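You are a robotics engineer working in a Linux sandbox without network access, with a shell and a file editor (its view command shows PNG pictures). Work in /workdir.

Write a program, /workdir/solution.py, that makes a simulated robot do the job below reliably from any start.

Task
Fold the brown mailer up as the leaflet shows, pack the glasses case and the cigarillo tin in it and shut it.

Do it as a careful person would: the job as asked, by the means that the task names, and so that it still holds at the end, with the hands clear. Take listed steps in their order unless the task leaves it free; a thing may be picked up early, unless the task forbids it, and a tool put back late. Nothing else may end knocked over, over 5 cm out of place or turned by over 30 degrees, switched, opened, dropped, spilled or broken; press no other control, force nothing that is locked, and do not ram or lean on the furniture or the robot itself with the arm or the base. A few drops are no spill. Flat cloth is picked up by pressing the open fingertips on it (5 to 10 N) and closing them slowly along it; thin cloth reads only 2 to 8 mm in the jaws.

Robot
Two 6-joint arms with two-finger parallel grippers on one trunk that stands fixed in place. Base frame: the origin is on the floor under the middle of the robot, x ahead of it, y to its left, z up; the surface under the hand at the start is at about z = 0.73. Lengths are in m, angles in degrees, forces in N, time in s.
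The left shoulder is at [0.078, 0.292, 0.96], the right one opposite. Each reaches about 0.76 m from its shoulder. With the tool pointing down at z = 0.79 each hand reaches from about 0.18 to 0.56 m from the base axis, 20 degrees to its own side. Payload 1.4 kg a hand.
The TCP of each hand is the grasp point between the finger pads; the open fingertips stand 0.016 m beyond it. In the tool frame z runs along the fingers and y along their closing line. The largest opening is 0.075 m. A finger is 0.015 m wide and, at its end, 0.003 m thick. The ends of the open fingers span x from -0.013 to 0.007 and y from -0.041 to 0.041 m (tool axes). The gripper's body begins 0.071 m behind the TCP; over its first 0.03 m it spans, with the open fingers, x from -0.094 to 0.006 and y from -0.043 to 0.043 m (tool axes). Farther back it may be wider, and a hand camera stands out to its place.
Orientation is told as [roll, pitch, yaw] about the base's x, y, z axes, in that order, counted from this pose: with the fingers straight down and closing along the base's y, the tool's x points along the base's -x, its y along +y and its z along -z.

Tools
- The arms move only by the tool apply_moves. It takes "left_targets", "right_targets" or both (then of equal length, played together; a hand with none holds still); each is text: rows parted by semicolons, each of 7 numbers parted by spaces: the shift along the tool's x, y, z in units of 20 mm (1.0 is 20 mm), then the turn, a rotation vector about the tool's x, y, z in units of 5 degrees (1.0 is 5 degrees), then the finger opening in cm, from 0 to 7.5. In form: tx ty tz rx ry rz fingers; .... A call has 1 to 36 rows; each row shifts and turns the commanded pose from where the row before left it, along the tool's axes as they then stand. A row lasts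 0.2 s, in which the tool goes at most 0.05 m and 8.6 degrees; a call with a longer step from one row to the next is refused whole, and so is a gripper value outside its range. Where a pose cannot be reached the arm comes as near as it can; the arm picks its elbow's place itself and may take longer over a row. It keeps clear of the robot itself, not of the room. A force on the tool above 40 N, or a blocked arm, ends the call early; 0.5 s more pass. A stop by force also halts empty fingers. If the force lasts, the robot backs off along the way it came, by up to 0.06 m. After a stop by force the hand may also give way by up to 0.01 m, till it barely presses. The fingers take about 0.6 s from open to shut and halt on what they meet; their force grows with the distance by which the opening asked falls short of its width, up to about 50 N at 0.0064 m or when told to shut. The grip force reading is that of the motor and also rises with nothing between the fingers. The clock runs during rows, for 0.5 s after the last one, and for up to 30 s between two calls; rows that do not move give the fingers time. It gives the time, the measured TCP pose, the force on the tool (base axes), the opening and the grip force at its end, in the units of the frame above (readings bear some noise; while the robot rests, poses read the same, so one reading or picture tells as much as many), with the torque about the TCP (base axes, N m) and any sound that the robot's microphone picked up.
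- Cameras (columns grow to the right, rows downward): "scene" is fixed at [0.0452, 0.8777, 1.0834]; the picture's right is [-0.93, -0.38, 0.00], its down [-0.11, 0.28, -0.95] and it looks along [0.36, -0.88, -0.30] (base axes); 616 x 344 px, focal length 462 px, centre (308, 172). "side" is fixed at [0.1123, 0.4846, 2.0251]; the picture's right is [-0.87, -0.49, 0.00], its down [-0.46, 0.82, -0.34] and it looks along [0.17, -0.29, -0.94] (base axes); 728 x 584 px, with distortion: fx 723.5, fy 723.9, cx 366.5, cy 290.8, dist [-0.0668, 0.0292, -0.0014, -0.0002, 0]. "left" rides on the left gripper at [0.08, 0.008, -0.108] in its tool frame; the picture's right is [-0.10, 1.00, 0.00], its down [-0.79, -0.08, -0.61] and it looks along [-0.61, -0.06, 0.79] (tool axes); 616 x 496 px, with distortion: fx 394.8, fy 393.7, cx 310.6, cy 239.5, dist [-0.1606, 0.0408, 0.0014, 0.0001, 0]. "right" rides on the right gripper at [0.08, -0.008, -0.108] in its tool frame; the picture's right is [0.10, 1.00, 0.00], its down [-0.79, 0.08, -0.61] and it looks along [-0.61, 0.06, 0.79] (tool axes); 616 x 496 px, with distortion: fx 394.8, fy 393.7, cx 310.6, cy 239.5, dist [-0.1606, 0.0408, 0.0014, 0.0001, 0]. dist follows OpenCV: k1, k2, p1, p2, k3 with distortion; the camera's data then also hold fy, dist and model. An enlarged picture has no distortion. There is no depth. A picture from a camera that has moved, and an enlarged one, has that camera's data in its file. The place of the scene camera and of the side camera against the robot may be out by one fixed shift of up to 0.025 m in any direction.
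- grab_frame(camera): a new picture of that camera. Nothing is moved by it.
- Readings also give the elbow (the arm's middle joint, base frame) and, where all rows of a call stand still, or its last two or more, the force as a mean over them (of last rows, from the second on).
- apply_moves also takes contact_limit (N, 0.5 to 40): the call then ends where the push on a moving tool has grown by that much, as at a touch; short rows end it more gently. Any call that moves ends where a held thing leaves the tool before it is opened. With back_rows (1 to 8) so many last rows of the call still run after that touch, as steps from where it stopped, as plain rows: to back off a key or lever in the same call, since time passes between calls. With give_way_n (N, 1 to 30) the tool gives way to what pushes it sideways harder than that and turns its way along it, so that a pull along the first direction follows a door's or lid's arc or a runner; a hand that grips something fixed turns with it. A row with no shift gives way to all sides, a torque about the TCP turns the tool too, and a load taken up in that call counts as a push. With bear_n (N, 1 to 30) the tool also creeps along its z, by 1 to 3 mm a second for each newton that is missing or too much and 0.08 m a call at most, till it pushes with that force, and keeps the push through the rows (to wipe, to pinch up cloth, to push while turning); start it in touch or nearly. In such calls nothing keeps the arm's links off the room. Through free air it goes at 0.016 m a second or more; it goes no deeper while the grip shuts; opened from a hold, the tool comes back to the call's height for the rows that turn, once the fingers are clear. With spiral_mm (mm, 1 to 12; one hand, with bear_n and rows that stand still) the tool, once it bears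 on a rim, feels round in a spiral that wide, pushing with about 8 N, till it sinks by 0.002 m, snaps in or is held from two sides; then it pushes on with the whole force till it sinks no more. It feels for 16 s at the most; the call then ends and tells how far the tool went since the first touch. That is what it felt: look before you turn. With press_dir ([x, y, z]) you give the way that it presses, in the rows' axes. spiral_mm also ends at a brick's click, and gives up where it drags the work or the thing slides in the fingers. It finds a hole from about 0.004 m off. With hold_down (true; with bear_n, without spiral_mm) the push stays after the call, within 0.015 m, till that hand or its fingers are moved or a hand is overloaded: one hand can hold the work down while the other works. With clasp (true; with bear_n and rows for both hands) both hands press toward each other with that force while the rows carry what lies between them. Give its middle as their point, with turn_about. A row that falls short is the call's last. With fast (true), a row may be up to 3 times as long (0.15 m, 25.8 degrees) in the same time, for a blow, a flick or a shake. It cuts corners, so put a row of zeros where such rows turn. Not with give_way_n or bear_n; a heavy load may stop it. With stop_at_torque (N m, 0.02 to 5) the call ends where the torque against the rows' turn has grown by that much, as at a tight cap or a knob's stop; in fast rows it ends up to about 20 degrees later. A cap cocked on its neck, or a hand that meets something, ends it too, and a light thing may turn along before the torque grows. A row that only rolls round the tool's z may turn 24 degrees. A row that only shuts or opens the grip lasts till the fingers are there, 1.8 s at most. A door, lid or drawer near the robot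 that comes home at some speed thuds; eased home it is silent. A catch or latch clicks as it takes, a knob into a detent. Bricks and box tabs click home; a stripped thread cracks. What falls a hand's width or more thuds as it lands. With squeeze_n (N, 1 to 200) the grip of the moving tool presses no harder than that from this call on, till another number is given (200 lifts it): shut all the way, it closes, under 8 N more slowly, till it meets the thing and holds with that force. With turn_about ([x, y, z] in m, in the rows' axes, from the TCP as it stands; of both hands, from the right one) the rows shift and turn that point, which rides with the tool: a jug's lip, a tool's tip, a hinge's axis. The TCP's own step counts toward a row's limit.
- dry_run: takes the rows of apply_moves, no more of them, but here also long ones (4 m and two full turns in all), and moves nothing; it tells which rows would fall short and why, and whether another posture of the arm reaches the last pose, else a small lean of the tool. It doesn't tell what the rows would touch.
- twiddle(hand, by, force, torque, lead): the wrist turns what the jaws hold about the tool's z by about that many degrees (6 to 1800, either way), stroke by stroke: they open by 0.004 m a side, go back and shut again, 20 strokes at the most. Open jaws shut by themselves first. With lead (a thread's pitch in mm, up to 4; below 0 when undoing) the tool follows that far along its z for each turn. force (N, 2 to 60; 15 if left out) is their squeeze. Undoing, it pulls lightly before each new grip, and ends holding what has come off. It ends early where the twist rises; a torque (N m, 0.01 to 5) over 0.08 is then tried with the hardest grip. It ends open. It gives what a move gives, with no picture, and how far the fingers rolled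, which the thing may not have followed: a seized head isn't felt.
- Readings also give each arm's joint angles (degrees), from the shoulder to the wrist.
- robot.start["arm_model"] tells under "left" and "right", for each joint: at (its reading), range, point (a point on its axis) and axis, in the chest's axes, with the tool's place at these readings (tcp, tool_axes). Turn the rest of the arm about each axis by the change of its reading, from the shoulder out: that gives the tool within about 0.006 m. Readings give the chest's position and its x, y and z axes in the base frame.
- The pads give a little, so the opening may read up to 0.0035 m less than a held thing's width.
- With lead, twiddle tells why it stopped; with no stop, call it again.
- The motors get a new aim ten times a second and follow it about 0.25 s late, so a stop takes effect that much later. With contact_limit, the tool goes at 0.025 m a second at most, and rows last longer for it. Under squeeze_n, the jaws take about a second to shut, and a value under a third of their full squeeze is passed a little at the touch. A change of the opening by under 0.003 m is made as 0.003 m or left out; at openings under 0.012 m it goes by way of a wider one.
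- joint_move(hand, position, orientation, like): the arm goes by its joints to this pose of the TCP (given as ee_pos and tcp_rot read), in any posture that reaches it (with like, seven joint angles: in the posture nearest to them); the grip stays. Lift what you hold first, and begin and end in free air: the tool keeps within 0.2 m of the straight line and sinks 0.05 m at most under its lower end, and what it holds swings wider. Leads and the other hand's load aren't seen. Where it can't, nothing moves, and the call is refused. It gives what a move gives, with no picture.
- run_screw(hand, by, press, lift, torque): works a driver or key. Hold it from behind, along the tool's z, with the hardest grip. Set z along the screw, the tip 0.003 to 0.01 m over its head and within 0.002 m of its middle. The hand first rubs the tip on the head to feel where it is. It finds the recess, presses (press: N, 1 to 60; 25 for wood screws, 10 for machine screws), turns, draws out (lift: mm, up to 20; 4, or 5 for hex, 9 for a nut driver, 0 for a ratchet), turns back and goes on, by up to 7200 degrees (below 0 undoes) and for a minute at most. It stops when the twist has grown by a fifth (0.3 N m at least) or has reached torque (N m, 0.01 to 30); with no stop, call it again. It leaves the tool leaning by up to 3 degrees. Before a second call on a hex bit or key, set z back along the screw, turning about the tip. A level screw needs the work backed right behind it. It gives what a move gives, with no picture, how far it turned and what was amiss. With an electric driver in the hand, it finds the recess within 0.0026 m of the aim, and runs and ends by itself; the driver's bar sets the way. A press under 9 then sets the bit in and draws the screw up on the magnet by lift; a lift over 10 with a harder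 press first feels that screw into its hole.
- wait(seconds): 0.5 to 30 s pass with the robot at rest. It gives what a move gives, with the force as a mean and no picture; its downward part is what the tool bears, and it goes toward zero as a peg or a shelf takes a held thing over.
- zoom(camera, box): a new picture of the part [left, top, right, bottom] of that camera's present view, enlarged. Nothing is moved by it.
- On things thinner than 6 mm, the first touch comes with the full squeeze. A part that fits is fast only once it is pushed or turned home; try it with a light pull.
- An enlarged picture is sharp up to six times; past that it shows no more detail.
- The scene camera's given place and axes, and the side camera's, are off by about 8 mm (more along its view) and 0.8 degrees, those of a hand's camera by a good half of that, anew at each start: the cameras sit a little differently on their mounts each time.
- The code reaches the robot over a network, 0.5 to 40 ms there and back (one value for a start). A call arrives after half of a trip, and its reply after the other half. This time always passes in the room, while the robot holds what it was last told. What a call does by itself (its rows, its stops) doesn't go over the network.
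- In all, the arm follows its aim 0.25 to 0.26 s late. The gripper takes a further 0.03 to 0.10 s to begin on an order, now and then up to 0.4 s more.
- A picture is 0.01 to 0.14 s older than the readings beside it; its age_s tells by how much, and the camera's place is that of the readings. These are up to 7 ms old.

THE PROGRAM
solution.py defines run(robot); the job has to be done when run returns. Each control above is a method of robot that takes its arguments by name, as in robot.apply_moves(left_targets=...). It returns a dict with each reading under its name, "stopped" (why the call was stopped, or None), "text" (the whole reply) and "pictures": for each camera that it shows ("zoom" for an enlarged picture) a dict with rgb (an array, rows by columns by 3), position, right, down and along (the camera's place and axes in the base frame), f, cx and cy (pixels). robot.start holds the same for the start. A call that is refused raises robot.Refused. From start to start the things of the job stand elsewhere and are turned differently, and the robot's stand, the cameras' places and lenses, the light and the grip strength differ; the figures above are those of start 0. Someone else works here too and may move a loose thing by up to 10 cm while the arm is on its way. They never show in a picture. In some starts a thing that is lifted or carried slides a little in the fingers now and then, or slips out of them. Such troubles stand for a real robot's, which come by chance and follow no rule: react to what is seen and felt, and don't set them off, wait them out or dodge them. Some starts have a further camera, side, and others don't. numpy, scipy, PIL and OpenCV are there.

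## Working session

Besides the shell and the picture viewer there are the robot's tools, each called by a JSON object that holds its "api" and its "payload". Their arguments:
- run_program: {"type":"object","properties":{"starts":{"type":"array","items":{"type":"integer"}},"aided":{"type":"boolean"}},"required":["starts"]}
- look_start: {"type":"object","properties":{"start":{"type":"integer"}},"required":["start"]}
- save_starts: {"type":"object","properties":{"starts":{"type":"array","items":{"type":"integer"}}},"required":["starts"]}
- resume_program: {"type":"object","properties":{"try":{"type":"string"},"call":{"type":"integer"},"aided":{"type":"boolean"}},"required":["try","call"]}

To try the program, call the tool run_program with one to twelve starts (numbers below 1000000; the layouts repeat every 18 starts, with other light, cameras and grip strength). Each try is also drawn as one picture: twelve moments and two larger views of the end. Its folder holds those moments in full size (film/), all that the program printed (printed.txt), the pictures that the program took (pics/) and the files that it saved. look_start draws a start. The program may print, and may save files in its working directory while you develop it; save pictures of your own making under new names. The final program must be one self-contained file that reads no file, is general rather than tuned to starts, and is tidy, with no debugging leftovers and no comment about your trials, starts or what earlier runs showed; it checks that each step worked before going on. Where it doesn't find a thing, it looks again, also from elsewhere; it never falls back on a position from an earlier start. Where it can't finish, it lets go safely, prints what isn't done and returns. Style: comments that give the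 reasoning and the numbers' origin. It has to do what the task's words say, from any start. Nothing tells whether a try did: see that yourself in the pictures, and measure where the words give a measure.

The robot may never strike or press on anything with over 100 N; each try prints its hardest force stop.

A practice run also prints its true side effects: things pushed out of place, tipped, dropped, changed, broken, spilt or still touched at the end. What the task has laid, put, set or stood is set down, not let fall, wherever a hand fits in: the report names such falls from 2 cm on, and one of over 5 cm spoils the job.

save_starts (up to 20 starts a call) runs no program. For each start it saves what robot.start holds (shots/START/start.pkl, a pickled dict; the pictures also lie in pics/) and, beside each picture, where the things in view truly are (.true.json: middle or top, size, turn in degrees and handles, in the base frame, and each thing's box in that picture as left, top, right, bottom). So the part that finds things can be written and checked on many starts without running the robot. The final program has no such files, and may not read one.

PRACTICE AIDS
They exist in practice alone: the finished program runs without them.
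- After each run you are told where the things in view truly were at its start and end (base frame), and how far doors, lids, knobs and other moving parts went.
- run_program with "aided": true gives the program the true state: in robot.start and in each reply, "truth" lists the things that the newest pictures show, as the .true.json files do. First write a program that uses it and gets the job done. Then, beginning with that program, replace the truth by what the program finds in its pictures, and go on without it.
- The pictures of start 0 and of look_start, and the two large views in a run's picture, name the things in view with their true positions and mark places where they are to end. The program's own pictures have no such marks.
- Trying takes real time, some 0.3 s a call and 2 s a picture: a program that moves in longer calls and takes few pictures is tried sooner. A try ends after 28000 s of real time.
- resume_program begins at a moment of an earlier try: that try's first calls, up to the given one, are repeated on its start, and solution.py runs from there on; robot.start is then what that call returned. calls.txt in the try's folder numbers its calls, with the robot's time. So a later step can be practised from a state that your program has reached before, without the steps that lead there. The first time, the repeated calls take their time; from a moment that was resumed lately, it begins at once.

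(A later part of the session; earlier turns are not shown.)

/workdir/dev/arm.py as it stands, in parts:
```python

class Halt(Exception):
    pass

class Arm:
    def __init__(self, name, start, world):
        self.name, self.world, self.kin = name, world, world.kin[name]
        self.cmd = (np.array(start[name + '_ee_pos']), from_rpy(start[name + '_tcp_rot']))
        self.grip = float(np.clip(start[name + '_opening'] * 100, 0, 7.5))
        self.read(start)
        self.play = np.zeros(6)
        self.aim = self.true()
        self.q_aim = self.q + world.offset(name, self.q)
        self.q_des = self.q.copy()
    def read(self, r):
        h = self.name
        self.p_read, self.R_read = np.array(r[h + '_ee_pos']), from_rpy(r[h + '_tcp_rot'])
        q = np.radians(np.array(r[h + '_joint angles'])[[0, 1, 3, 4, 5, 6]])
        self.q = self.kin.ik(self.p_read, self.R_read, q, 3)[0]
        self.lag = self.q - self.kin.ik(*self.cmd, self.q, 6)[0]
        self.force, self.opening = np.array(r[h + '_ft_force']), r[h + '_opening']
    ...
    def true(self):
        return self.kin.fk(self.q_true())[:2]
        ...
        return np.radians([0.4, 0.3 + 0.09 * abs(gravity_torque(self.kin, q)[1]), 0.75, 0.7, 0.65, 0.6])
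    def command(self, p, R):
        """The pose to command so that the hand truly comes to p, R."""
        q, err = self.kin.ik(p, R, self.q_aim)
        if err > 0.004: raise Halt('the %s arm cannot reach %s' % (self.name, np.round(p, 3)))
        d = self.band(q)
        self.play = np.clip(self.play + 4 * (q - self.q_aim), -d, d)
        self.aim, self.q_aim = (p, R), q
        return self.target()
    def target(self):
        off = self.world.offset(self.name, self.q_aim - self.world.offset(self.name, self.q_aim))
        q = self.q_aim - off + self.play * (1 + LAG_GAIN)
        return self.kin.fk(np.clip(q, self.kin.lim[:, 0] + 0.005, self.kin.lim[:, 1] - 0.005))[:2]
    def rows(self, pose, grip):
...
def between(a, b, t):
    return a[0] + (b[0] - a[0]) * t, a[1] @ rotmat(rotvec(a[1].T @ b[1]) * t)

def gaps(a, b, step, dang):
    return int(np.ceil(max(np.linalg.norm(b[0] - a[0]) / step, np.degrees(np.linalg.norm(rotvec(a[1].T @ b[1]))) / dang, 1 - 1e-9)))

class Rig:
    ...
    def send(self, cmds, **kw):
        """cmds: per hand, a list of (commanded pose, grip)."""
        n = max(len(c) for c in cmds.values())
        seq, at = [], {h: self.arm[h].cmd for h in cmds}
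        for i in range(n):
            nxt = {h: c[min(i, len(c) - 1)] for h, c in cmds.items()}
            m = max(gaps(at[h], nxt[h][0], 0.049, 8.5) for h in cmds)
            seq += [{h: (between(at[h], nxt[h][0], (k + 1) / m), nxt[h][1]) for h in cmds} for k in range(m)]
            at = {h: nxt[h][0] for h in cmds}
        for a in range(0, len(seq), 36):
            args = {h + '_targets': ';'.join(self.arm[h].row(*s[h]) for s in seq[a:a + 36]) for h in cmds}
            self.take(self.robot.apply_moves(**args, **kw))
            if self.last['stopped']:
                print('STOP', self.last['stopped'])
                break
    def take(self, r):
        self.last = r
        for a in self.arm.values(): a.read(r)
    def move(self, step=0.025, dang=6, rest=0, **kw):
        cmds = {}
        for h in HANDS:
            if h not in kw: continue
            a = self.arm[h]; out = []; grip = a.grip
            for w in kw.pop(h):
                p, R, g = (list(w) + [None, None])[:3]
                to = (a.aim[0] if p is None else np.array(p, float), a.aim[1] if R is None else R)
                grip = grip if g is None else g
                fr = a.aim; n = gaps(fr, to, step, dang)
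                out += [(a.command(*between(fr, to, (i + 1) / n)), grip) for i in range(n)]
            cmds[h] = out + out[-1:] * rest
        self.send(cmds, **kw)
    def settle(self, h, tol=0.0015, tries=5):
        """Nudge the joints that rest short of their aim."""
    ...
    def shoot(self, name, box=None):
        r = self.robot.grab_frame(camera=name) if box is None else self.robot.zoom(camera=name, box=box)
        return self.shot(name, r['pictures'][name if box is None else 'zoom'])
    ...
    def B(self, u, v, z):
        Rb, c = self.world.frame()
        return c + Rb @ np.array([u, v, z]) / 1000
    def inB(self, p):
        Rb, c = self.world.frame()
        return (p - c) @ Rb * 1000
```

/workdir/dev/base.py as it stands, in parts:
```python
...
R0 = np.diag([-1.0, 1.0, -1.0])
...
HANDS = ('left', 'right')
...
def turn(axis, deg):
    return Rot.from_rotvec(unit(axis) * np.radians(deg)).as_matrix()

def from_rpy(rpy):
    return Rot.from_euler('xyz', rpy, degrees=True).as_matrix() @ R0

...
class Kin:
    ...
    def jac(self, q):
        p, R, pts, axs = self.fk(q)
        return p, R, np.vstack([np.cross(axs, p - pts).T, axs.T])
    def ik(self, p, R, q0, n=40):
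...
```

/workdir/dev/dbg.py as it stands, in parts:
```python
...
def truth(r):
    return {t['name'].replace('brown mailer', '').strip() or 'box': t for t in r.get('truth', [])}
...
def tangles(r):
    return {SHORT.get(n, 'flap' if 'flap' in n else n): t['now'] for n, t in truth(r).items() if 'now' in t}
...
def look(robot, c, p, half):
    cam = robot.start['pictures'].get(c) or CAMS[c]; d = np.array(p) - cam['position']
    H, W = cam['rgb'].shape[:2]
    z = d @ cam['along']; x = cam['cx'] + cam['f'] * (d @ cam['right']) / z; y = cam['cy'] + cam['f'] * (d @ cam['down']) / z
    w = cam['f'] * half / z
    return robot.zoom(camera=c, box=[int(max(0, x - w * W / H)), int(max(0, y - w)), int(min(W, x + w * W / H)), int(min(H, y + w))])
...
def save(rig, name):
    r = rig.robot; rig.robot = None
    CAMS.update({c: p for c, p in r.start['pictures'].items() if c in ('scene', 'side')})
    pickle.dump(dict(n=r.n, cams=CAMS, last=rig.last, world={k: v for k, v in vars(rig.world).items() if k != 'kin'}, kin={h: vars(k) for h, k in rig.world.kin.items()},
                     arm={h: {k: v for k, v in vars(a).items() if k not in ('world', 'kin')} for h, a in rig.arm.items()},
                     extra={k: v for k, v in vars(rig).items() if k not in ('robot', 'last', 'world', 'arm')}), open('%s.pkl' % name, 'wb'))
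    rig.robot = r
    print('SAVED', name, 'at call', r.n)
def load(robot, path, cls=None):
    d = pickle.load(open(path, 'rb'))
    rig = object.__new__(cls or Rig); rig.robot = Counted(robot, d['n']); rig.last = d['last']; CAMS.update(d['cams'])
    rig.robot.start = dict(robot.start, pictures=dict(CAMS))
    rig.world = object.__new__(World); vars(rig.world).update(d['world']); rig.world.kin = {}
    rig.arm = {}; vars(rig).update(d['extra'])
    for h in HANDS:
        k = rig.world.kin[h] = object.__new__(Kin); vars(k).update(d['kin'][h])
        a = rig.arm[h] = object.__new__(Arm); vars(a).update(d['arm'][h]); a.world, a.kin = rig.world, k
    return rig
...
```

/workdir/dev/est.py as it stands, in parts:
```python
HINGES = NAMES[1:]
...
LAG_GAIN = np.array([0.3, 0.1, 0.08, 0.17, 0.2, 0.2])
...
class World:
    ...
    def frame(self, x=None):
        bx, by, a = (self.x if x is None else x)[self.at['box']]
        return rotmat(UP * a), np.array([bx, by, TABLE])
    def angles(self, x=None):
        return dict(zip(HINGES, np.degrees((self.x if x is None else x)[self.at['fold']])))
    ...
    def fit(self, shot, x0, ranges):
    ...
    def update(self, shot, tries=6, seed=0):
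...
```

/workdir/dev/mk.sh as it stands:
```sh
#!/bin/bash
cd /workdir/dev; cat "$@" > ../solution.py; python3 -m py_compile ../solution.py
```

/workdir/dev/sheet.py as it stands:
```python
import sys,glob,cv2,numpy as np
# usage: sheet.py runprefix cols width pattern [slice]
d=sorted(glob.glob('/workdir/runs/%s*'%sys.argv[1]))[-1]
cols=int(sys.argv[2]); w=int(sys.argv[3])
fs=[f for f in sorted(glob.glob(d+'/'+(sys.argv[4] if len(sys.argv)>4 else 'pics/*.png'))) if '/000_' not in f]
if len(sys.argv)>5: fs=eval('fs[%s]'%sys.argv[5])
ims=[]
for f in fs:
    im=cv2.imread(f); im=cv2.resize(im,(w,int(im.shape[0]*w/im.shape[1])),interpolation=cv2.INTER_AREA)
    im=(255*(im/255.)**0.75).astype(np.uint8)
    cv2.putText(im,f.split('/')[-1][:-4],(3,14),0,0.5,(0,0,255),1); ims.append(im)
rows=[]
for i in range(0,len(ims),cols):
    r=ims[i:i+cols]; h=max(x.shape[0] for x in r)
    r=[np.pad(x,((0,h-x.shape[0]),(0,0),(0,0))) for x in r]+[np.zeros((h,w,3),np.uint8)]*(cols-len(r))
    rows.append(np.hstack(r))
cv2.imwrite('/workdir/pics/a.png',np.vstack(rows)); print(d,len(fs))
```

```bash
cd /workdir; head -42 runs/008*/printed.txt | sed 's/ box .*//'
```

```text
left [-4.   1.8  5.1] 103 143 3.3 [-0.7  0.4  0.8  1.5  1.8 -1.   0.   0.1  1.   1. ] [-0.   0.   0.   0.   0.1 -0. ]
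left [-4.8  2.5  5.5] 98 164 1.1 [-0.8  0.5  0.9  1.5  2.  -0.9 -0.   0.1  1.1  1. ] [-0.1  0.   0.   0.   0.1  0.1]
left [-3.3  2.3  5.3] 43 97 0.9 [-0.8  0.5  0.9  1.5  2.  -0.9 -0.   0.1  1.1  1. ] [-0.1  0.   0.   0.   0.1  0.1]
right [-7.1 -2.7  5.5] 229 242 1.8 [ 0.2  0.5 -0.4  0.3  0.6 -2.1  0.   0.1  1.   1. ] [ 0.   0.  -0.   0.   0.  -0.1]
right None 194 244 1.0 [ 0.2  0.4 -0.3  0.2  0.4 -2.3  0.   0.1  1.   1. ] [ 0.1 -0.   0.   0.  -0.1 -0.2]
right [-6.5 -3.2  5.4] 180 216 1.1 [ 0.2  0.5 -0.4  0.4  0.4 -2.3  0.   0.1  1.1  1. ] [-0.   0.   0.   0.1  0.2  0. ]
SAVED calib at call 17
 aim [  88. -156.   12.] tip [  80.3 -159.9   10.5] F [-0.1 -0.9  1.3] 
True
 aim [  88. -156.   12.] tip [  87.7 -155.4   10.9] F [-2.3 -1.  -0.1] 
126 163 2.0294138471234078
 aim [  87.7 -156.    12. ] tip [  88.  -153.2   12.6] F [-2.3 -1.  -0.1] 
True
 aim [  87.7 -156.    12. ] tip [  88.1 -155.2   11.2] F [-2.9 -0.5  0.9] 
 aim [  88. -156.    6.] tip [  89.  -156.5    6.7] F [-1.1 -0.8  1.8] 
 aim [  88. -156.    3.] tip [  91.9 -154.3    5.1] F [0.8 0.8 0.7] 
 aim [  88. -156.    0.] tip [  89.6 -156.     1.2] F [ 0.4 -0.6  3.3] 
 aim [  88. -156.   -2.] tip [  89.6 -156.1    1.4] F [-0.2  0.9  5. ] 
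112 161 1.0277858415845993
 aim [  87.9 -156.    -2. ] tip [  89.4 -156.9    0.7] F [-0.2  0.9  5. ] 
 aim [  88. -148.   -1.] tip [  88.8 -153.7    0.6] F [-1.9 -3.2  2. ] 
 aim [  88. -141.   -1.] tip [  87.3 -148.2    0.5] F [-1.5 -2.4  2.4] 
 aim [  88. -134.   -1.] tip [  87.2 -149.1    0.5] F [-1.5 -5.7  2.5] 
5 aim [  88.  -133.9    4.9] tip [  87.2 -149.1    0.5] F [ 0.4 -2.2 -1.5] 
10 aim [  88.  -133.4    8.3] tip [  87.7 -149.4    2.2] F [ 1.6 -2.5 -1.6] bearR=3
15 aim [  88.  -132.7   11.6] tip [  87.5 -148.7    4.3] F [ 0.3 -3.8 -2.4] bearR=5
20 aim [  88.  -131.6   14.8] tip [  87.6 -148.9    7.5] F [ 0.6 -3.3 -2.5] bearR=8
25 aim [  88.  -130.3   18. ] tip [  87.  -148.6    9.9] F [ 0.7 -3.4 -2.4] bearR=8
30 aim [  88.  -128.8   21. ] tip [  87.1 -135.3   16.1] F [-0.8 -0.5 -1.5] 
45 aim [  88.  -122.6   29.1] tip [  90.7 -126.6   24.8] F [-0.3 -0.8 -1.9] 
60 aim [  88.  -114.5   35.3] tip [  89.3 -116.9   32.3] F [ 0.7 -1.2 -2.2] 
75 aim [  88.  -105.1   39.2] tip [  89.3 -105.7   38.9] F [-1.5 -2.   0.1] 
90 aim [ 88.  -95.   40.5] tip [  89.  -103.3   39.3] F [-2.1 -1.8  0.2] 
105 aim [ 88.  -84.9  39.2] tip [  90.3 -105.    39.6] F [-0.9 -1.9  0.7] 
120 aim [ 88.  -75.5  35.3] tip [  90.8 -107.    40.1] F [-1.8 -2.5  0.7] 
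135 aim [ 88.  -67.4  29.1] tip [  91.1 -108.8   40.7] F [-1.7 -2.1  0.7] 
120 aim [ 88.  -75.5  35.3] tip [  86.8 -122.2   46.4] F [ 2.2  1.9 -0.8] 
100 aim [ 88.  -88.2  39.9] tip [  84.  -134.4   51.6] F [ 1.7  2.  -1.3] 
80 aim [  88.  -101.8   39.9] tip [  83.1 -147.5   51.3] F [ 2.   1.4 -1.5] 
60 aim [  88.  -114.5   35.3] tip [  82.4 -161.7   46.9] F [ 2.   2.8 -1.2] 
40 aim [  88.  -124.9   26.6] tip [  83.5 -171.2   40.1] F [-0.4  0.5  0.6] 
```

```bash
cd /workdir/dev
cat > an2.py <<'E'
exec(open('/workdir/dev/base.py').read())
import pickle,glob,sys
np.set_printoptions(precision=2,suppress=True,linewidth=200)
for f in sorted(glob.glob('/workdir/runs/006*/fit.pkl')):
    D=pickle.load(open(f,'rb'))
    for h in HANDS:
        K=Kin(D['start']['arm_model'][h],np.array(D['start']['chest position']))
        L=[];T=[]
        for e in D['out']:
            if e['h']!=h: continue
            q=np.radians(np.array(e['r'][h+'_joint angles'])[[0,1,3,4,5,6]])
            p,R,J=K.jac(q); pm=np.array(e['r'][h+'_ee_pos']); Rm=from_rpy(e['r'][h+'_tcp_rot'])
            qm,_=K.ik(pm,Rm,q); qc,_=K.ik(e['cmd'][0],e['cmd'][1],q)
            L.append(qm-qc); T.append(J.T@np.r_[e['r'][h+'_ft_force'],e['r'][h+'_torque']])
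        L=np.array(L);T=np.array(T)
        print(h,(L*T).sum(0)/(L*L).sum(0),[round(np.corrcoef(L[:,i],T[:,i])[0,1],2) for i in range(6)])
E
python3 an2.py
cat > e6.py <<'E'
def run(robot):
    rig = load(robot, '/workdir/runs/008_start11/calib.pkl'); W = rig.world
    Rb = W.frame()[0]
    a = rig.arm['right']; l = rig.arm['left']
    def stiff(a):
        J = a.kin.jac(a.q)[2]; r = rig.robot.wait(seconds=1.0); rig.take(r)
        print(a.name, 'lag', np.degrees(a.lag), 'tau', np.round(J.T @ np.r_[r[a.name + '_ft_force'], r[a.name + '_torque']], 2).tolist(), 'k', J.T @ np.r_[r[a.name + '_ft_force'], r[a.name + '_torque']] / a.lag, a.force)
    stiff(l)
    rig.move(left=[(rig.B(0, 40, -10),)], step=0.005); stiff(l)
    rig.move(left=[(rig.B(25, 65, -10),)], step=0.005); stiff(l); print(angles(rig.last))
    rig.move(left=[(rig.B(-25, 15, -10),)], step=0.005); stiff(l); print(angles(rig.last))
    rig.move(left=[(rig.B(0, 40, -10),), (rig.B(0, 40, 10),)], step=0.005)
    for g in (7.5, 0):
        rig.move(left=[(rig.B(0, 40, 30), None, g), (None,), (None,), (None,), (rig.B(0, 40, 16),)], right=[(rig.B(0, -150, 100), Rb @ R0, g), (rig.B(0, -150, 25),)], rest=2)
        for tgt in ('0 10 0 0 0 0 %s' % g, ';'.join(['0 0.25 0 0 0 0 %s' % g] * 36)):
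            print(g, rig.inB(l.p_read), rig.inB(a.p_read), rig.robot.dry_run(right_targets=tgt)['text'][:300])
    rig.move(right=[(rig.B(0, 0, 25),)], step=0.01)
    print(rig.last['text'])
E
./mk.sh base.py vis.py est.py arm.py dbg.py e6.py
```

```text
left [ 17.26  -7.14  59.6  -11.82   1.82   0.83] [np.float64(0.33), np.float64(-0.5), np.float64(0.84), np.float64(-0.44), np.float64(0.36), np.float64(0.36)]
right [  7.82  -5.55  48.62 -18.39   0.97   0.39] [np.float64(0.08), np.float64(-0.4), np.float64(0.87), np.float64(-0.73), np.float64(0.14), np.float64(0.15)]
left [  0.26  -5.81  49.97 -18.73   0.53   1.04] [np.float64(0.0), np.float64(-0.35), np.float64(0.89), np.float64(-0.7), np.float64(0.11), np.float64(0.45)]
right [ 19.43  -8.38  19.22 -20.14   0.54   0.76] [np.float64(0.36), np.float64(-0.69), np.float64(0.67), np.float64(-0.78), np.float64(0.1), np.float64(0.19)]
```

{"api": "resume_program", "payload": {"try": "008_start11", "call": 17, "aided": true}}

```text
start 11: the program ran to its end; ended at 67 s after 15 calls; force stops 0; side effects: parcel is still touched; picture: runs/009_start11/film.png
truly, at the start (base frame, m): brown mailer middle [0.306, 0.027, 0.731], turned -104.0 degrees; glasses case middle [0.404, -0.417, 0.748], turned -29.0 degrees; brown mailer inside top [0.31, 0.026, 0.733], turned -104.0 degrees; cigarillo tin middle [0.446, -0.34, 0.747], turned -29.0 degrees; grey parts board middle [0.424, -0.38, 0.734], turned -29.0 degrees; brown mailer front wall middle [0.216, 0.049, 0.731], turned to 0.0 degrees (shut 90.0, open 0.0); brown mailer back wall middle [0.397, 0.005, 0.731], turned to -0.0 degrees (shut 90.0, open 0.0); brown mailer right inner wall middle [0.258, -0.174, 0.731], turned to 0.0 degrees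 (shut 90.0, open 0.0); brown mailer left outer wall middle [0.338, 0.156, 0.731], turned to -0.0 degrees (shut 90.0, open 0.0); brown mailer left front ear middle [0.246, 0.166, 0.731], turned to -0.0 degrees (shut 90.0, open 0.0); brown mailer right outer wall middle [0.275, -0.102, 0.731], turned to -0.0 degrees (shut 90.0, open 0.0); brown mailer right front ear middle [0.189, -0.069, 0.731], turned to -0.0 degrees (shut 90.0, open 0.0); brown mailer right back ear middle [0.367, -0.113, 0.731], turned to 0.0 degrees (shut 90.0, open 0.0); brown mailer right wall top middle [0.266, -0.138, 0.731], turned to 0.0 degrees (shut 90.0, open 0.0); brown mailer left wall top middle [0.347, 0.192, 0.731], turned to 0.0 degrees (shut 90.0, open 0.0); brown mailer left back ear middle [0.424, 0.123, 0.731], turned to 0.0 degrees (shut 90.0, open 0.0)
truly, at the end (base frame, m): brown mailer middle [0.307, 0.024, 0.731], turned -104.0 degrees; brown mailer inside top [0.31, 0.023, 0.733], turned -104.0 degrees; cigarillo tin middle [0.446, -0.34, 0.747], turned -29.0 degrees; brown mailer right outer wall middle [0.275, -0.105, 0.732], turned to 0.0 degrees (shut 90.0, open 0.0); brown mailer right wall top middle [0.266, -0.141, 0.732], turned to 0.0 degrees (shut 90.0, open 0.0); brown mailer left outer wall middle [0.338, 0.152, 0.732], turned to 0.0 degrees (shut 90.0, open 0.0); brown mailer right front ear middle [0.189, -0.072, 0.732], turned to 0.0 degrees (shut 90.0, open 0.0); brown mailer right back ear middle [0.367, -0.116, 0.732], turned to 0.0 degrees (shut 90.0, open 0.0); brown mailer back wall middle [0.397, 0.002, 0.732], turned to 0.0 degrees (shut 90.0, open 0.0); brown mailer right inner wall middle [0.258, -0.177, 0.732], turned to 0.0 degrees (shut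 90.0, open 0.0); brown mailer left back ear middle [0.424, 0.12, 0.732], turned to 0.0 degrees (shut 90.0, open 0.0); brown mailer front wall middle [0.217, 0.046, 0.732], turned to 0.0 degrees (shut 90.0, open 0.0); brown mailer left wall top middle [0.347, 0.189, 0.732], turned to -0.0 degrees (shut 90.0, open 0.0); brown mailer left front ear middle [0.246, 0.163, 0.732], turned to 0.0 degrees (shut 90.0, open 0.0); brown mailer left inner wall middle [0.356, 0.224, 0.732], turned to -0.0 degrees (shut 90.0, open 0.0); brown mailer lid middle [0.486, -0.02, 0.732], turned to -0.0 degrees (shut 90.0, open 0.0)
truly, parts that move: brown mailer front wall turns from 90 (shut) to 0 (open) degrees: 0 at the start, 0 to 0 on the way, 0 at the end; brown mailer back wall turns from 90 (shut) to 0 (open) degrees: -0 at the start, -0 to -0 on the way, 0 at the end; brown mailer right inner wall turns from 90 (shut) to 0 (open) degrees: 0 at the start, 0 to 0 on the way, 0 at the end; brown mailer left outer wall turns from 90 (shut) to 0 (open) degrees: -0 at the start, -0 to -0 on the way, 0 at the end; brown mailer left front ear turns from 90 (shut) to 0 (open) degrees: -0 at the start, -0 to -0 on the way, 0 at the end; brown mailer right outer wall turns from 90 (shut) to 0 (open) degrees: -0 at the start, -0 to -0 on the way, 0 at the end; brown mailer right front ear turns from 90 (shut) to 0 (open) degrees: -0 at the start, -0 to -0 on the way, 0 at the end; brown mailer right back ear turns from 90 (shut) to 0 (open) degrees: 0 at the start, 0 to 0 on the way, 0 at the end
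 -0.1] tau [-0.23, -2.45, -0.58, 0.62, -0.27, -0.05] k [459.5  53.2 120.2  22.6  30.1  28.5] [-1.1  2.   8.2]
left lag [-0.1 -4.4 -0.6  3.9 -1.1 -0.2] tau [-0.83, -4.97, -1.79, 0.78, -0.29, -0.1] k [631.9  64.1 169.6  11.3  14.9  26.1] [ 0.   3.3 15.5]
left lag [ 1.6 -3.1 -0.3  6.1 -5.   2.5] tau [1.85, -3.21, -0.27, 1.56, -0.88, 0.29] k [64.4 59.4 62.8 14.7 10.   6.7] [-5.7 -2.  12.2]
 box [0.311, 0.031, 0.731] -14.0 t0
left lag [-2.  -2.7 -2.   3.2  3.3 -1.6] tau [-2.53, -4.82, -2.55, 0.08, 0.59, -0.17] k [ 70.7 100.5  73.4   1.4  10.4   6.1] [ 4.9  4.7 13.6]
 box [0.307, 0.023, 0.731] -14.0 t0
7.5 [ 7.1 24.9 19.4] [  -6.  -149.6   23.3] right hand would fall short: row 1 (row 1: the arm would meet the other arm; short by 0.151 m and 0.0 degrees; no clear posture reaches the last pose from here)
7.5 [ 7.1 24.9 19.4] [  -6.  -149.6   23.3] right hand would fall short: row 11, 12, 13, 14, 15, 16, 17, 18, 19, 20, 21, 22, 23, 24, 25, 26, 27, 28, 29, 30, 31, 32, 33, 34, 35, 36 (row 11: the arm would meet the other arm; short by 0.005 m and 0.0 degrees; no clear posture reaches the last pose from here)
0 [ 5.5 26.5 19.3] [  -4.5 -149.3   24.1] right hand would fall short: row 1 (row 1: the arm would meet the other arm; short by 0.15 m and 0.0 degrees; no clear posture reaches the last pose from here)
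0 [ 5.5 26.5 19.3] [  -4.5 -149.3   24.1] right hand would fall short: row 11, 12, 13, 14, 15, 16, 17, 18, 19, 20, 21, 22, 23, 24, 25, 26, 27, 28, 29, 30, 31, 32, 33, 34, 35, 36 (row 11: the arm would meet the other arm; short by 0.005 m and 0.0 degrees; no clear posture reaches the last pose from here)
time_s: 67.3
left_ee_pos: [0.3177, 0.0514, 0.7492]
left_tcp_rot: [-2.8, -1.6, -14.0]
left_ft_force: [-0.5, -0.9, 0.8]
left_torque: [0.0, 0.02, 0.02]
left_opening: 0.0
left_grasp_force: 35.4
left_joint angles: [40.1, 41.8, 0.0, 103.2, 32.3, 88.2, 26.1]
left_elbow: [0.2101, 0.1739, 1.1571]
right_ee_pos: [0.2803, -0.0724, 0.7559]
right_tcp_rot: [0.7, -0.1, -16.5]
right_ft_force: [-2.0, -2.4, 1.4]
right_torque: [0.03, -0.04, 0.05]
right_opening: 0.0
right_grasp_force: 39.4
right_joint angles: [39.2, 33.3, 0.0, 117.5, 28.7, 89.7, 55.7]
right_elbow: [0.1879, -0.1961, 1.181]
right hand out of reach, approached as far as the arm can: row 5 (row 5: the arm would meet the other arm; short by 0.005 m and 0.0 degrees)
right joints allow a turn about the tool's z of: [60.0, 0.0]
chest position: [0.0, 0.0001, 0.96]
chest axes: [[1.0, 0.0, 0.0], [0.0, 1.0, 0.0], [0.0, 0.0, 1.0]]
```

```bash
cd /workdir; head -12 runs/009*/printed.txt | cut -c1-420
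```

```text
left lag [-0.  -2.6 -0.3  1.6 -0.5 -0.1] tau [-0.23, -2.45, -0.58, 0.62, -0.27, -0.05] k [459.5  53.2 120.2  22.6  30.1  28.5] [-1.1  2.   8.2]
left lag [-0.1 -4.4 -0.6  3.9 -1.1 -0.2] tau [-0.83, -4.97, -1.79, 0.78, -0.29, -0.1] k [631.9  64.1 169.6  11.3  14.9  26.1] [ 0.   3.3 15.5]
left lag [ 1.6 -3.1 -0.3  6.1 -5.   2.5] tau [1.85, -3.21, -0.27, 1.56, -0.88, 0.29] k [64.4 59.4 62.8 14.7 10.   6.7] [-5.7 -2.  12.2]
 box [0.311, 0.031, 0.731] -14.0 t0
left lag [-2.  -2.7 -2.   3.2  3.3 -1.6] tau [-2.53, -4.82, -2.55, 0.08, 0.59, -0.17] k [ 70.7 100.5  73.4   1.4  10.4   6.1] [ 4.9  4.7 13.6]
 box [0.307, 0.023, 0.731] -14.0 t0
7.5 [ 7.1 24.9 19.4] [  -6.  -149.6   23.3] right hand would fall short: row 1 (row 1: the arm would meet the other arm; short by 0.151 m and 0.0 degrees; no clear posture reaches the last pose from here)
7.5 [ 7.1 24.9 19.4] [  -6.  -149.6   23.3] right hand would fall short: row 11, 12, 13, 14, 15, 16, 17, 18, 19, 20, 21, 22, 23, 24, 25, 26, 27, 28, 29, 30, 31, 32, 33, 34, 35, 36 (row 11: the arm would meet the other arm; short by 0.005 m and 0.0 degrees; no clear posture reaches the last pose from here)
0 [ 5.5 26.5 19.3] [  -4.5 -149.3   24.1] right hand would fall short: row 1 (row 1: the arm would meet the other arm; short by 0.15 m and 0.0 degrees; no clear posture reaches the last pose from here)
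0 [ 5.5 26.5 19.3] [  -4.5 -149.3   24.1] right hand would fall short: row 11, 12, 13, 14, 15, 16, 17, 18, 19, 20, 21, 22, 23, 24, 25, 26, 27, 28, 29, 30, 31, 32, 33, 34, 35, 36 (row 11: the arm would meet the other arm; short by 0.005 m and 0.0 degrees; no clear posture reaches the last pose from here)
time_s: 67.3
left_ee_pos: [0.3177, 0.0514, 0.7492]
```

```bash
cd /workdir/dev
python3 - <<'E'
s=open('arm.py').read()
s=s.replace("class Halt(Exception):","STIFF = np.array([80, 80, 80, 10, 10, 10.0])\n\nclass Halt(Exception):")
s=s.replace("        self.q_des = self.q.copy()\n","        self.push, self.touch = np.zeros(3), np.array([0, 0, 0.016])\n")
s=s.replace("    def command(self, p, R):","    def command(self, p, R, push):")
s=s.replace("self.aim, self.q_aim = (p, R), q","self.aim, self.q_aim, self.push = (p, R), q, push")
s=s.replace("        q = self.q_aim - off + self.play * (1 + LAG_GAIN)\n","""        _, R, J = self.kin.jac(self.q_aim)
        load = J.T @ np.r_[self.push, np.cross(R @ self.touch, self.push)] / STIFF
        q = self.q_aim - off + (self.play + load) * (1 + LAG_GAIN)
""")
s=s.replace("p, R, g = (list(w) + [None, None])[:3]","p, R, g, F = (list(w) + [None] * 3)[:4]")
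s=s.replace("""                fr = a.aim; n = gaps(fr, to, step, dang)
                out += [(a.command(*between(fr, to, (i + 1) / n)), grip) for i in range(n)]""","""                fr, F0 = a.aim, a.push
                F = F0 if F is None else np.array(F, float)
                n = max(gaps(fr, to, step, dang), int(np.ceil(np.linalg.norm(F - F0) / 2)))
                out += [(a.command(*between(fr, to, (i + 1) / n), F0 + (F - F0) * (i + 1) / n), grip) for i in range(n)]""")
s=s.replace("            if self.last['stopped']:","            if 'out of reach' in self.last['text']: print('SHORT', [l[:200] for l in self.last['text'].split('\\n') if 'out of reach' in l])\n            if self.last['stopped']:")
open('arm.py','w').write(s)
s=open('dbg.py').read()
s=s.replace("a = rig.arm[h] = object.__new__(Arm); vars(a)","a = rig.arm[h] = object.__new__(Arm); a.push, a.touch = np.zeros(3), np.array([0, 0, 0.016]); vars(a)")
open('dbg.py','w').write(s)
E
cat > e7.py <<'E'
def run(robot):
    rig = load(robot, '/workdir/runs/008_start11/calib.pkl'); W = rig.world
    Rb = W.frame()[0]
    a = rig.arm['right']; l = rig.arm['left']
    rig.move(left=[(rig.B(0, 40, 40),), (rig.B(0, 100, 40),), (rig.B(0, 100, 19),), (None, None, None, [0, 0, -15])], step=0.01)
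    Rr = Rb @ turn([1, 0, 0], 20) @ R0
    tip = a.touch = np.array([0, -0.0375, 0.016])
    P = lambda u, v, z: rig.B(u, v, z) - Rr @ tip
    def show(tag=''):
        p, R = a.true(); print(tag, 'tip', rig.inB(p + R @ tip), 'F', a.force @ Rb, angles(rig.last))
    rig.move(right=[(P(88, -156, 100), Rr, 7.5), (P(88, -154, 10),)])
    rig.settle('right')
    f = W.update(rig.shoot('right'), 2)
    rig.move(right=[(None,)]); rig.settle('right')
    rig.move(right=[(P(88, -154, 0), None, None, [0, 0, -1.5]), (P(88, -149, 0),)], step=0.003); show()
    N = 7
    rig.move(right=[(None, None, None, Rb @ [0, N, -1.5])]); show()
    L = 54
    for th in list(range(0, 30, 5)) + list(range(30, 61, 10)):
        t = np.radians(th)
        rig.move(right=[(P(88, -95 - L * np.cos(t), 1 + L * np.sin(t)), None, None, Rb @ (N * np.array([0, np.cos(t), -np.sin(t)]) + 1.5 * np.array([0, np.sin(t), np.cos(t)])))], step=0.003); show(th)
        if th in (15, 50): rig.shoot('right')
    rig.move(right=[(P(88, -130, 35), None, None, [0, 0, 0])], step=0.004); show()
    for th in (50, 30, 10):
        t = np.radians(th)
        rig.move(right=[(P(88, -95 - 60 * np.cos(t), 1.5 + 60 * np.sin(t)),)], step=0.004); show(th)
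    rig.shoot('right')
    save(rig, 'ear')
E
./mk.sh base.py vis.py est.py arm.py dbg.py e7.py
```

```text
(no output)
```

{"api": "resume_program", "payload": {"try": "008_start11", "call": 17, "aided": true}}

```text
start 11: the program ran to its end; ended at 74 s after 25 calls; force stops 0; side effects: parcel is still touched; parcel left side is still touched; picture: runs/010_start11/film.png
truly, at the start (base frame, m): brown mailer middle [0.306, 0.027, 0.731], turned -104.0 degrees; glasses case middle [0.404, -0.417, 0.748], turned -29.0 degrees; brown mailer inside top [0.31, 0.026, 0.733], turned -104.0 degrees; cigarillo tin middle [0.446, -0.34, 0.747], turned -29.0 degrees; grey parts board middle [0.424, -0.38, 0.734], turned -29.0 degrees; brown mailer front wall middle [0.216, 0.049, 0.731], turned to 0.0 degrees (shut 90.0, open 0.0); brown mailer back wall middle [0.397, 0.005, 0.731], turned to -0.0 degrees (shut 90.0, open 0.0); brown mailer right inner wall middle [0.258, -0.174, 0.731], turned to 0.0 degrees (shut 90.0, open 0.0); brown mailer left outer wall middle [0.338, 0.156, 0.731], turned to -0.0 degrees (shut 90.0, open 0.0); brown mailer left front ear middle [0.246, 0.166, 0.731], turned to -0.0 degrees (shut 90.0, open 0.0); brown mailer right outer wall middle [0.275, -0.102, 0.731], turned to -0.0 degrees (shut 90.0, open 0.0); brown mailer right front ear middle [0.189, -0.069, 0.731], turned to -0.0 degrees (shut 90.0, open 0.0); brown mailer right back ear middle [0.367, -0.113, 0.731], turned to 0.0 degrees (shut 90.0, open 0.0); brown mailer right wall top middle [0.266, -0.138, 0.731], turned to 0.0 degrees (shut 90.0, open 0.0); brown mailer left wall top middle [0.347, 0.192, 0.731], turned to 0.0 degrees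 (shut 90.0, open 0.0); brown mailer left back ear middle [0.424, 0.123, 0.731], turned to 0.0 degrees (shut 90.0, open 0.0)
truly, at the end (base frame, m): brown mailer middle [0.309, 0.029, 0.731], turned -102.0 degrees; glasses case middle [0.404, -0.417, 0.748], turned -29.0 degrees; brown mailer inside top [0.313, 0.028, 0.733], turned -102.0 degrees; cigarillo tin middle [0.446, -0.34, 0.747], turned -29.0 degrees; brown mailer left outer wall middle [0.337, 0.158, 0.731], turned to -0.0 degrees (shut 90.0, open 0.0); brown mailer right back ear middle [0.372, -0.11, 0.732], turned to 0.0 degrees (shut 90.0, open 0.0); brown mailer left wall top middle [0.346, 0.194, 0.731], turned to 0.0 degrees (shut 90.0, open 0.0); brown mailer left back ear middle [0.425, 0.127, 0.732], turned to 0.0 degrees (shut 90.0, open 0.0); brown mailer right outer wall middle [0.28, -0.101, 0.731], turned to -0.0 degrees (shut 90.0, open 0.0); brown mailer right wall top middle [0.272, -0.137, 0.731], turned to 0.0 degrees (shut 90.0, open 0.0); brown mailer left inner wall middle [0.353, 0.23, 0.732], turned to 0.0 degrees (shut 90.0, open 0.0); brown mailer left front ear middle [0.246, 0.167, 0.732], turned to 0.0 degrees (shut 90.0, open 0.0); brown mailer right lid wing middle [0.465, -0.121, 0.732], turned to 0.0 degrees (shut 90.0, open 0.0); brown mailer right inner wall middle [0.264, -0.173, 0.731], turned to -0.0 degrees (shut 90.0, open 0.0); brown mailer back wall middle [0.4, 0.009, 0.731], turned to 0.0 degrees (shut 90.0, open 0.0); brown mailer front wall middle [0.218, 0.049, 0.732], turned to 0.0 degrees (shut 90.0, open 0.0)
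truly, parts that move: brown mailer front wall turns from 90 (shut) to 0 (open) degrees: 0 at the start, 0 to 0 on the way, 0 at the end; brown mailer back wall turns from 90 (shut) to 0 (open) degrees: -0 at the start, -0 to -0 on the way, 0 at the end; brown mailer right inner wall turns from 90 (shut) to 0 (open) degrees: 0 at the start, 0 to 0 on the way, -0 at the end; brown mailer left outer wall turns from 90 (shut) to 0 (open) degrees: -0 at the start, -0 to -0 on the way, -0 at the end; brown mailer left front ear turns from 90 (shut) to 0 (open) degrees: -0 at the start, -0 to -0 on the way, 0 at the end; brown mailer right outer wall turns from 90 (shut) to 0 (open) degrees: -0 at the start, -0 to -0 on the way, -0 at the end; brown mailer right front ear turns from 90 (shut) to 0 (open) degrees: -0 at the start, -0 to -0 on the way, -0 at the end; brown mailer right back ear turns from 90 (shut) to 0 (open) degrees: 0 at the start, 0 to 8.9 on the way, 0 at the end
 tip [  82.3 -156.4    1.4] F [-3.2 -3.5  3.9]  box [0.306, 0.027, 0.731] -14.0 t0
 tip [  84.9 -151.9    0.7] F [-1.7 -7.4  1.3]  box [0.307, 0.027, 0.731] -13.0 t0
0 tip [  87.6 -149.9    1. ] F [-1.5 -6.8 -0.8] bearR=1 box [0.308, 0.028, 0.732] -13.0 t0
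5 tip [  89.3 -148.5    4.3] F [-0.3 -7.5 -0.8] bearR=4 box [0.309, 0.028, 0.731] -13.0 t0
10 tip [  89.9 -147.7    8.5] F [ 1.3 -7.2 -0.8] bearR=9 box [0.309, 0.029, 0.731] -12.0 t0
15 tip [  95.8 -105.1   28.5] F [-0.2  0.4 -0.6]  box [0.309, 0.029, 0.731] -12.0 t0
20 tip [  97.2 -101.1   30.6] F [-0.1 -0.2 -1.5]  box [0.309, 0.029, 0.731] -12.0 t0
25 tip [  98.4 -100.    33.3] F [ 0.6  0.4 -1.8]  box [0.309, 0.029, 0.731] -12.0 t0
30 tip [ 98.5 -99.8  35.9] F [ 0.8 -0.4 -1.6]  box [0.309, 0.029, 0.731] -12.0 t0
40 tip [ 95.1 -99.1  40.1] F [-0.   0.1 -2.5]  box [0.309, 0.029, 0.731] -12.0 t0
50 tip [ 92.5 -97.6  42.4] F [ 0.5 -0.8 -2.1]  box [0.309, 0.029, 0.731] -12.0 t0
60 tip [ 93.3 -96.7  46.7] F [-0.4 -0.7 -1.5]  box [0.309, 0.029, 0.731] -12.0 t0
 tip [  91.4 -121.4   35.2] F [-0.1 -0.   1. ]  box [0.309, 0.029, 0.731] -12.0 t0
50 tip [  83.7 -130.9   46.3] F [ 1.   1.1 -0.2]  box [0.309, 0.029, 0.731] -12.0 t0
30 tip [  84.4 -145.9   32.6] F [-0.3  0.3  1.7]  box [0.309, 0.029, 0.731] -12.0 t0
10 tip [  84.5 -153.1   12.3] F [-0.6  1.1  1.2]  box [0.309, 0.029, 0.731] -12.0 t0
SAVED ear at call 42
```

```bash
cd /workdir/dev; cat >> dbg.py <<'E'
def sync(rig):
    T = truth(rig.last); W = rig.world
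    m = {'box': (0, 0)}
    A = tangles(rig.last)
    for n, uv in (('front wall', (-59, 0)), ('back wall', (59, 0)), ('left outer wall', (0, 98.2)), ('right outer wall', (0, -98.2))):
        if n in T: m[n] = uv
    pts = {k: T[k].get('pivot', T[k]['centre']) for k in m}
    yaw = np.radians(T['box']['yaw'] + 90)
    W.x[W.at['box']] = [*T['box']['centre'][:2], yaw]
    if len(m) >= 4:
        a = np.array([complex(*m[k]) / 1000 for k in m]); b = np.array([complex(*pts[k][:2]) for k in m])
        r = np.sum((b - b.mean()) * np.conj(a - a.mean())); r /= abs(r); r = r + np.exp(1j * yaw); r /= abs(r); t = b.mean() - r * a.mean()
        W.x[W.at['box']] = [t.real, t.imag, np.angle(r)]
    for n, v in A.items():
        if n in HINGES: W.x[W.at['fold'].start + HINGES.index(n)] = np.radians(v)
    return W.frame()[0]
E
cat > e8.py <<'E'
def run(robot):
    rig = load(robot, '/workdir/runs/008_start11/calib.pkl'); W = rig.world
    Rb = W.frame()[0]
    a = rig.arm['right']; l = rig.arm['left']
    rig.move(left=[(rig.B(0, 40, 40),), (rig.B(20, 100, 40),), (rig.B(20, 100, 19),), (None, None, None, [0, 0, -18])], step=0.01)
    tip = a.touch = np.array([0, -0.0375, 0.016])
    def show(tag=''):
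        p, R = a.true(); print(tag, 'tip', rig.inB(p + R @ tip), 'F', a.force @ Rb, angles(rig.last))
    for tilt, N, step in ((7, 5, 0.003), (20, 5, 0.008), (35, 5, 0.003), (48, 5, 0.003)):
        Rb = sync(rig)
        Rr = Rb @ turn([1, 0, 0], tilt) @ R0
        P = lambda u, v, z: rig.B(u, v, z) - Rr @ tip
        rig.move(right=[(P(88, -156, 60), Rr, 7.5, [0, 0, 0]), (P(88, -154, 10),)])
        rig.settle('right')
        f = W.update(rig.shoot('right'), 2)
        rig.move(right=[(None,)]); rig.settle('right')
        rig.move(right=[(P(88, -154, 0), None, None, [0, 0, -1.5]), (P(88, -149, 0), None, None, Rb @ [0, N, -2])], step=0.003); show(tilt)
        rig.robot.zoom(camera='right', box=[150, 120, 290, 240])
        L = 54; way = []
        for th in range(0, 31, 10):
            t = np.radians(th)
            way.append((P(88, -95 - L * np.cos(t), 1 + L * np.sin(t)), None, None, Rb @ (N * np.array([0, np.cos(t), -np.sin(t)]) + 0.5 * np.array([0, np.sin(t), np.cos(t)]))))
        rig.move(right=way, step=step); show(th)
        rig.robot.zoom(camera='right', box=[150, 120, 290, 240])
        if tangles(rig.last).get('right back ear', tangles(rig.last).get('bearR', 0)) > 10: break
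    save(rig, 'ear')
E
./mk.sh base.py vis.py est.py arm.py dbg.py e8.py
```

```text
(no output)
```

{"api": "resume_program", "payload": {"try": "008_start11", "call": 17, "aided": true}}

```text
start 11: the program ran to its end; ended at 63 s after 15 calls; force stops 0; side effects: parcel is still touched; parcel right back ear is still touched; parcel left side is still touched; picture: runs/011_start11/film.png
truly, at the start (base frame, m): brown mailer middle [0.306, 0.027, 0.731], turned -104.0 degrees; glasses case middle [0.404, -0.417, 0.748], turned -29.0 degrees; brown mailer inside top [0.31, 0.026, 0.733], turned -104.0 degrees; cigarillo tin middle [0.446, -0.34, 0.747], turned -29.0 degrees; grey parts board middle [0.424, -0.38, 0.734], turned -29.0 degrees; brown mailer front wall middle [0.216, 0.049, 0.731], turned to 0.0 degrees (shut 90.0, open 0.0); brown mailer back wall middle [0.397, 0.005, 0.731], turned to -0.0 degrees (shut 90.0, open 0.0); brown mailer right inner wall middle [0.258, -0.174, 0.731], turned to 0.0 degrees (shut 90.0, open 0.0); brown mailer left outer wall middle [0.338, 0.156, 0.731], turned to -0.0 degrees (shut 90.0, open 0.0); brown mailer left front ear middle [0.246, 0.166, 0.731], turned to -0.0 degrees (shut 90.0, open 0.0); brown mailer right outer wall middle [0.275, -0.102, 0.731], turned to -0.0 degrees (shut 90.0, open 0.0); brown mailer right front ear middle [0.189, -0.069, 0.731], turned to -0.0 degrees (shut 90.0, open 0.0); brown mailer right back ear middle [0.367, -0.113, 0.731], turned to 0.0 degrees (shut 90.0, open 0.0); brown mailer right wall top middle [0.266, -0.138, 0.731], turned to 0.0 degrees (shut 90.0, open 0.0); brown mailer left wall top middle [0.347, 0.192, 0.731], turned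 to 0.0 degrees (shut 90.0, open 0.0); brown mailer left back ear middle [0.424, 0.123, 0.731], turned to 0.0 degrees (shut 90.0, open 0.0)
truly, at the end (base frame, m): brown mailer middle [0.307, 0.027, 0.731], turned -104.0 degrees; glasses case middle [0.404, -0.417, 0.748], turned -29.0 degrees; brown mailer inside top [0.31, 0.026, 0.733], turned -104.0 degrees; cigarillo tin middle [0.446, -0.34, 0.747], turned -29.0 degrees; brown mailer right back ear middle [0.368, -0.111, 0.742], turned to 22.6 degrees (shut 90.0, open 0.0); brown mailer left outer wall middle [0.338, 0.156, 0.731], turned to -0.0 degrees (shut 90.0, open 0.0); brown mailer left back ear middle [0.424, 0.123, 0.732], turned to 0.0 degrees (shut 90.0, open 0.0); brown mailer left wall top middle [0.346, 0.192, 0.731], turned to 0.0 degrees (shut 90.0, open 0.0); brown mailer right outer wall middle [0.275, -0.102, 0.732], turned to 0.0 degrees (shut 90.0, open 0.0); brown mailer right lid wing middle [0.46, -0.126, 0.732], turned to -0.0 degrees (shut 90.0, open 0.0); brown mailer left inner wall middle [0.355, 0.228, 0.732], turned to 0.0 degrees (shut 90.0, open 0.0); brown mailer right wall top middle [0.267, -0.138, 0.732], turned to -0.0 degrees (shut 90.0, open 0.0); brown mailer back wall middle [0.397, 0.005, 0.732], turned to 0.0 degrees (shut 90.0, open 0.0); brown mailer left front ear middle [0.246, 0.166, 0.732], turned to 0.0 degrees (shut 90.0, open 0.0); brown mailer right inner wall middle [0.258, -0.174, 0.732], turned to -0.0 degrees (shut 90.0, open 0.0); brown mailer lid middle [0.486, -0.017, 0.732], turned to -0.0 degrees (shut 90.0, open 0.0)
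truly, parts that move: brown mailer front wall turns from 90 (shut) to 0 (open) degrees: 0 at the start, 0 to 0 on the way, -0 at the end; brown mailer back wall turns from 90 (shut) to 0 (open) degrees: -0 at the start, -0 to -0 on the way, 0 at the end; brown mailer right inner wall turns from 90 (shut) to 0 (open) degrees: 0 at the start, 0 to 0 on the way, -0 at the end; brown mailer left outer wall turns from 90 (shut) to 0 (open) degrees: -0 at the start, -0 to -0 on the way, -0 at the end; brown mailer left front ear turns from 90 (shut) to 0 (open) degrees: -0 at the start, -0 to -0 on the way, 0 at the end; brown mailer right outer wall turns from 90 (shut) to 0 (open) degrees: -0 at the start, -0 to -0 on the way, 0 at the end; brown mailer right front ear turns from 90 (shut) to 0 (open) degrees: -0 at the start, -0 to -0 on the way, -0 at the end; brown mailer right back ear turns from 90 (shut) to 0 (open) degrees: 0 at the start, 0 to 22.6 on the way, 22.6 at the end
7 tip [  87.  -151.1    0.7] F [-2.4 -6.5  2.6]  box [0.307, 0.027, 0.731] -14.0 t0
30 tip [  86.9 -147.4   21.5] F [ 0.4 -4.9 -1.4] bearR=23 box [0.307, 0.027, 0.731] -14.0 t0
SAVED ear at call 32
```

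```bash
cd /workdir; python3 dev/sheet.py 011 4 400 'pics/*zoom.png'
```

```text
/workdir/runs/011_start11 2
```

View /workdir/pics/a.png

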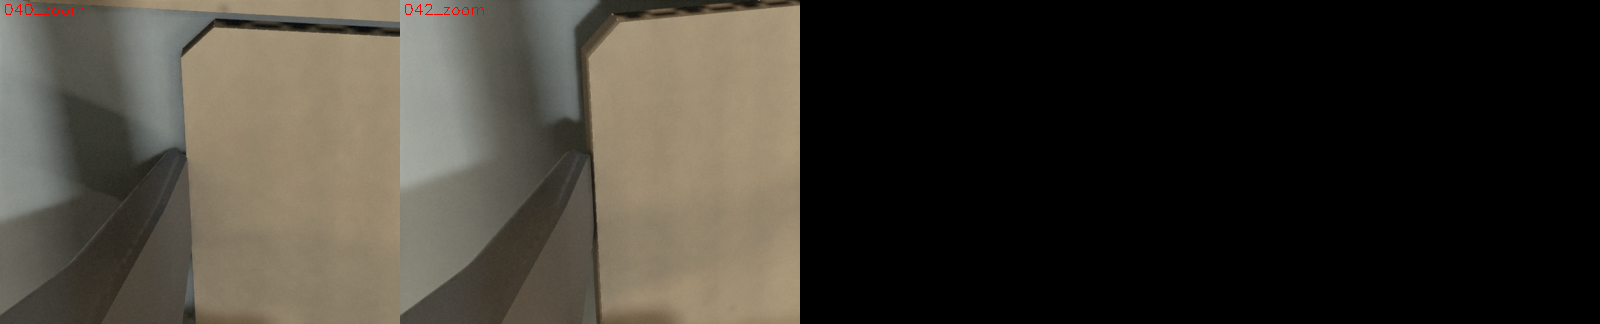

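```bash
cd /workdir/dev
cat > e9.py <<'E'
def run(robot):
    rig = load(robot, '/workdir/runs/011_start11/ear.pkl'); W = rig.world
    Rb = sync(rig)
    a = rig.arm['right']; l = rig.arm['left']
    tip = a.touch
    def show(tag=''):
        p, R = a.true(); print(tag, 'tip', rig.inB(p + R @ tip), 'F', a.force @ Rb, angles(rig.last).split('box')[0])
    Rr = a.aim[1]
    P = lambda u, v, z: rig.B(u, v, z) - Rr @ tip
    def arc(th, L, N=0):
        t = np.radians(th)
        return (P(88, -95 - L * np.cos(t), 1 + L * np.sin(t)), Rr, None, Rb @ (N * np.array([0, np.cos(t), -np.sin(t)])))
    for th in (40, 50, 60):
        rig.move(right=[arc(th, 54, 4)], step=0.003); show(th)
    rig.move(right=[(P(88, -165, 50), None, None, [0, 0, 0])], step=0.005); show('rel')
    rig.take(rig.robot.wait(seconds=5)); show('wait')
    tip = a.touch = np.array([0, 0, 0.016])
    Rr = Rb @ turn([1, 0, 0], 25) @ R0
    rig.move(right=[(P(88, -170, 50), Rr, 0), (P(88, -165, 12),)], step=0.01); show('rdy')
    for top in (80, 100, 120, 140, 160):
        rig.move(right=[arc(th, 40) for th in range(15, top + 1, 5)], step=0.005, rest=3); show(top)
        rig.move(right=[arc(th, 40) for th in range(top, 14, -5)], step=0.005); show('rel')
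    rig.take(rig.robot.wait(seconds=30)); show('wait')
    look(rig.robot, 'side', rig.B(60, -100, 20), 0.1)
    save(rig, 'ear')
E
./mk.sh base.py vis.py est.py arm.py dbg.py e9.py
```

```text
(no output)
```

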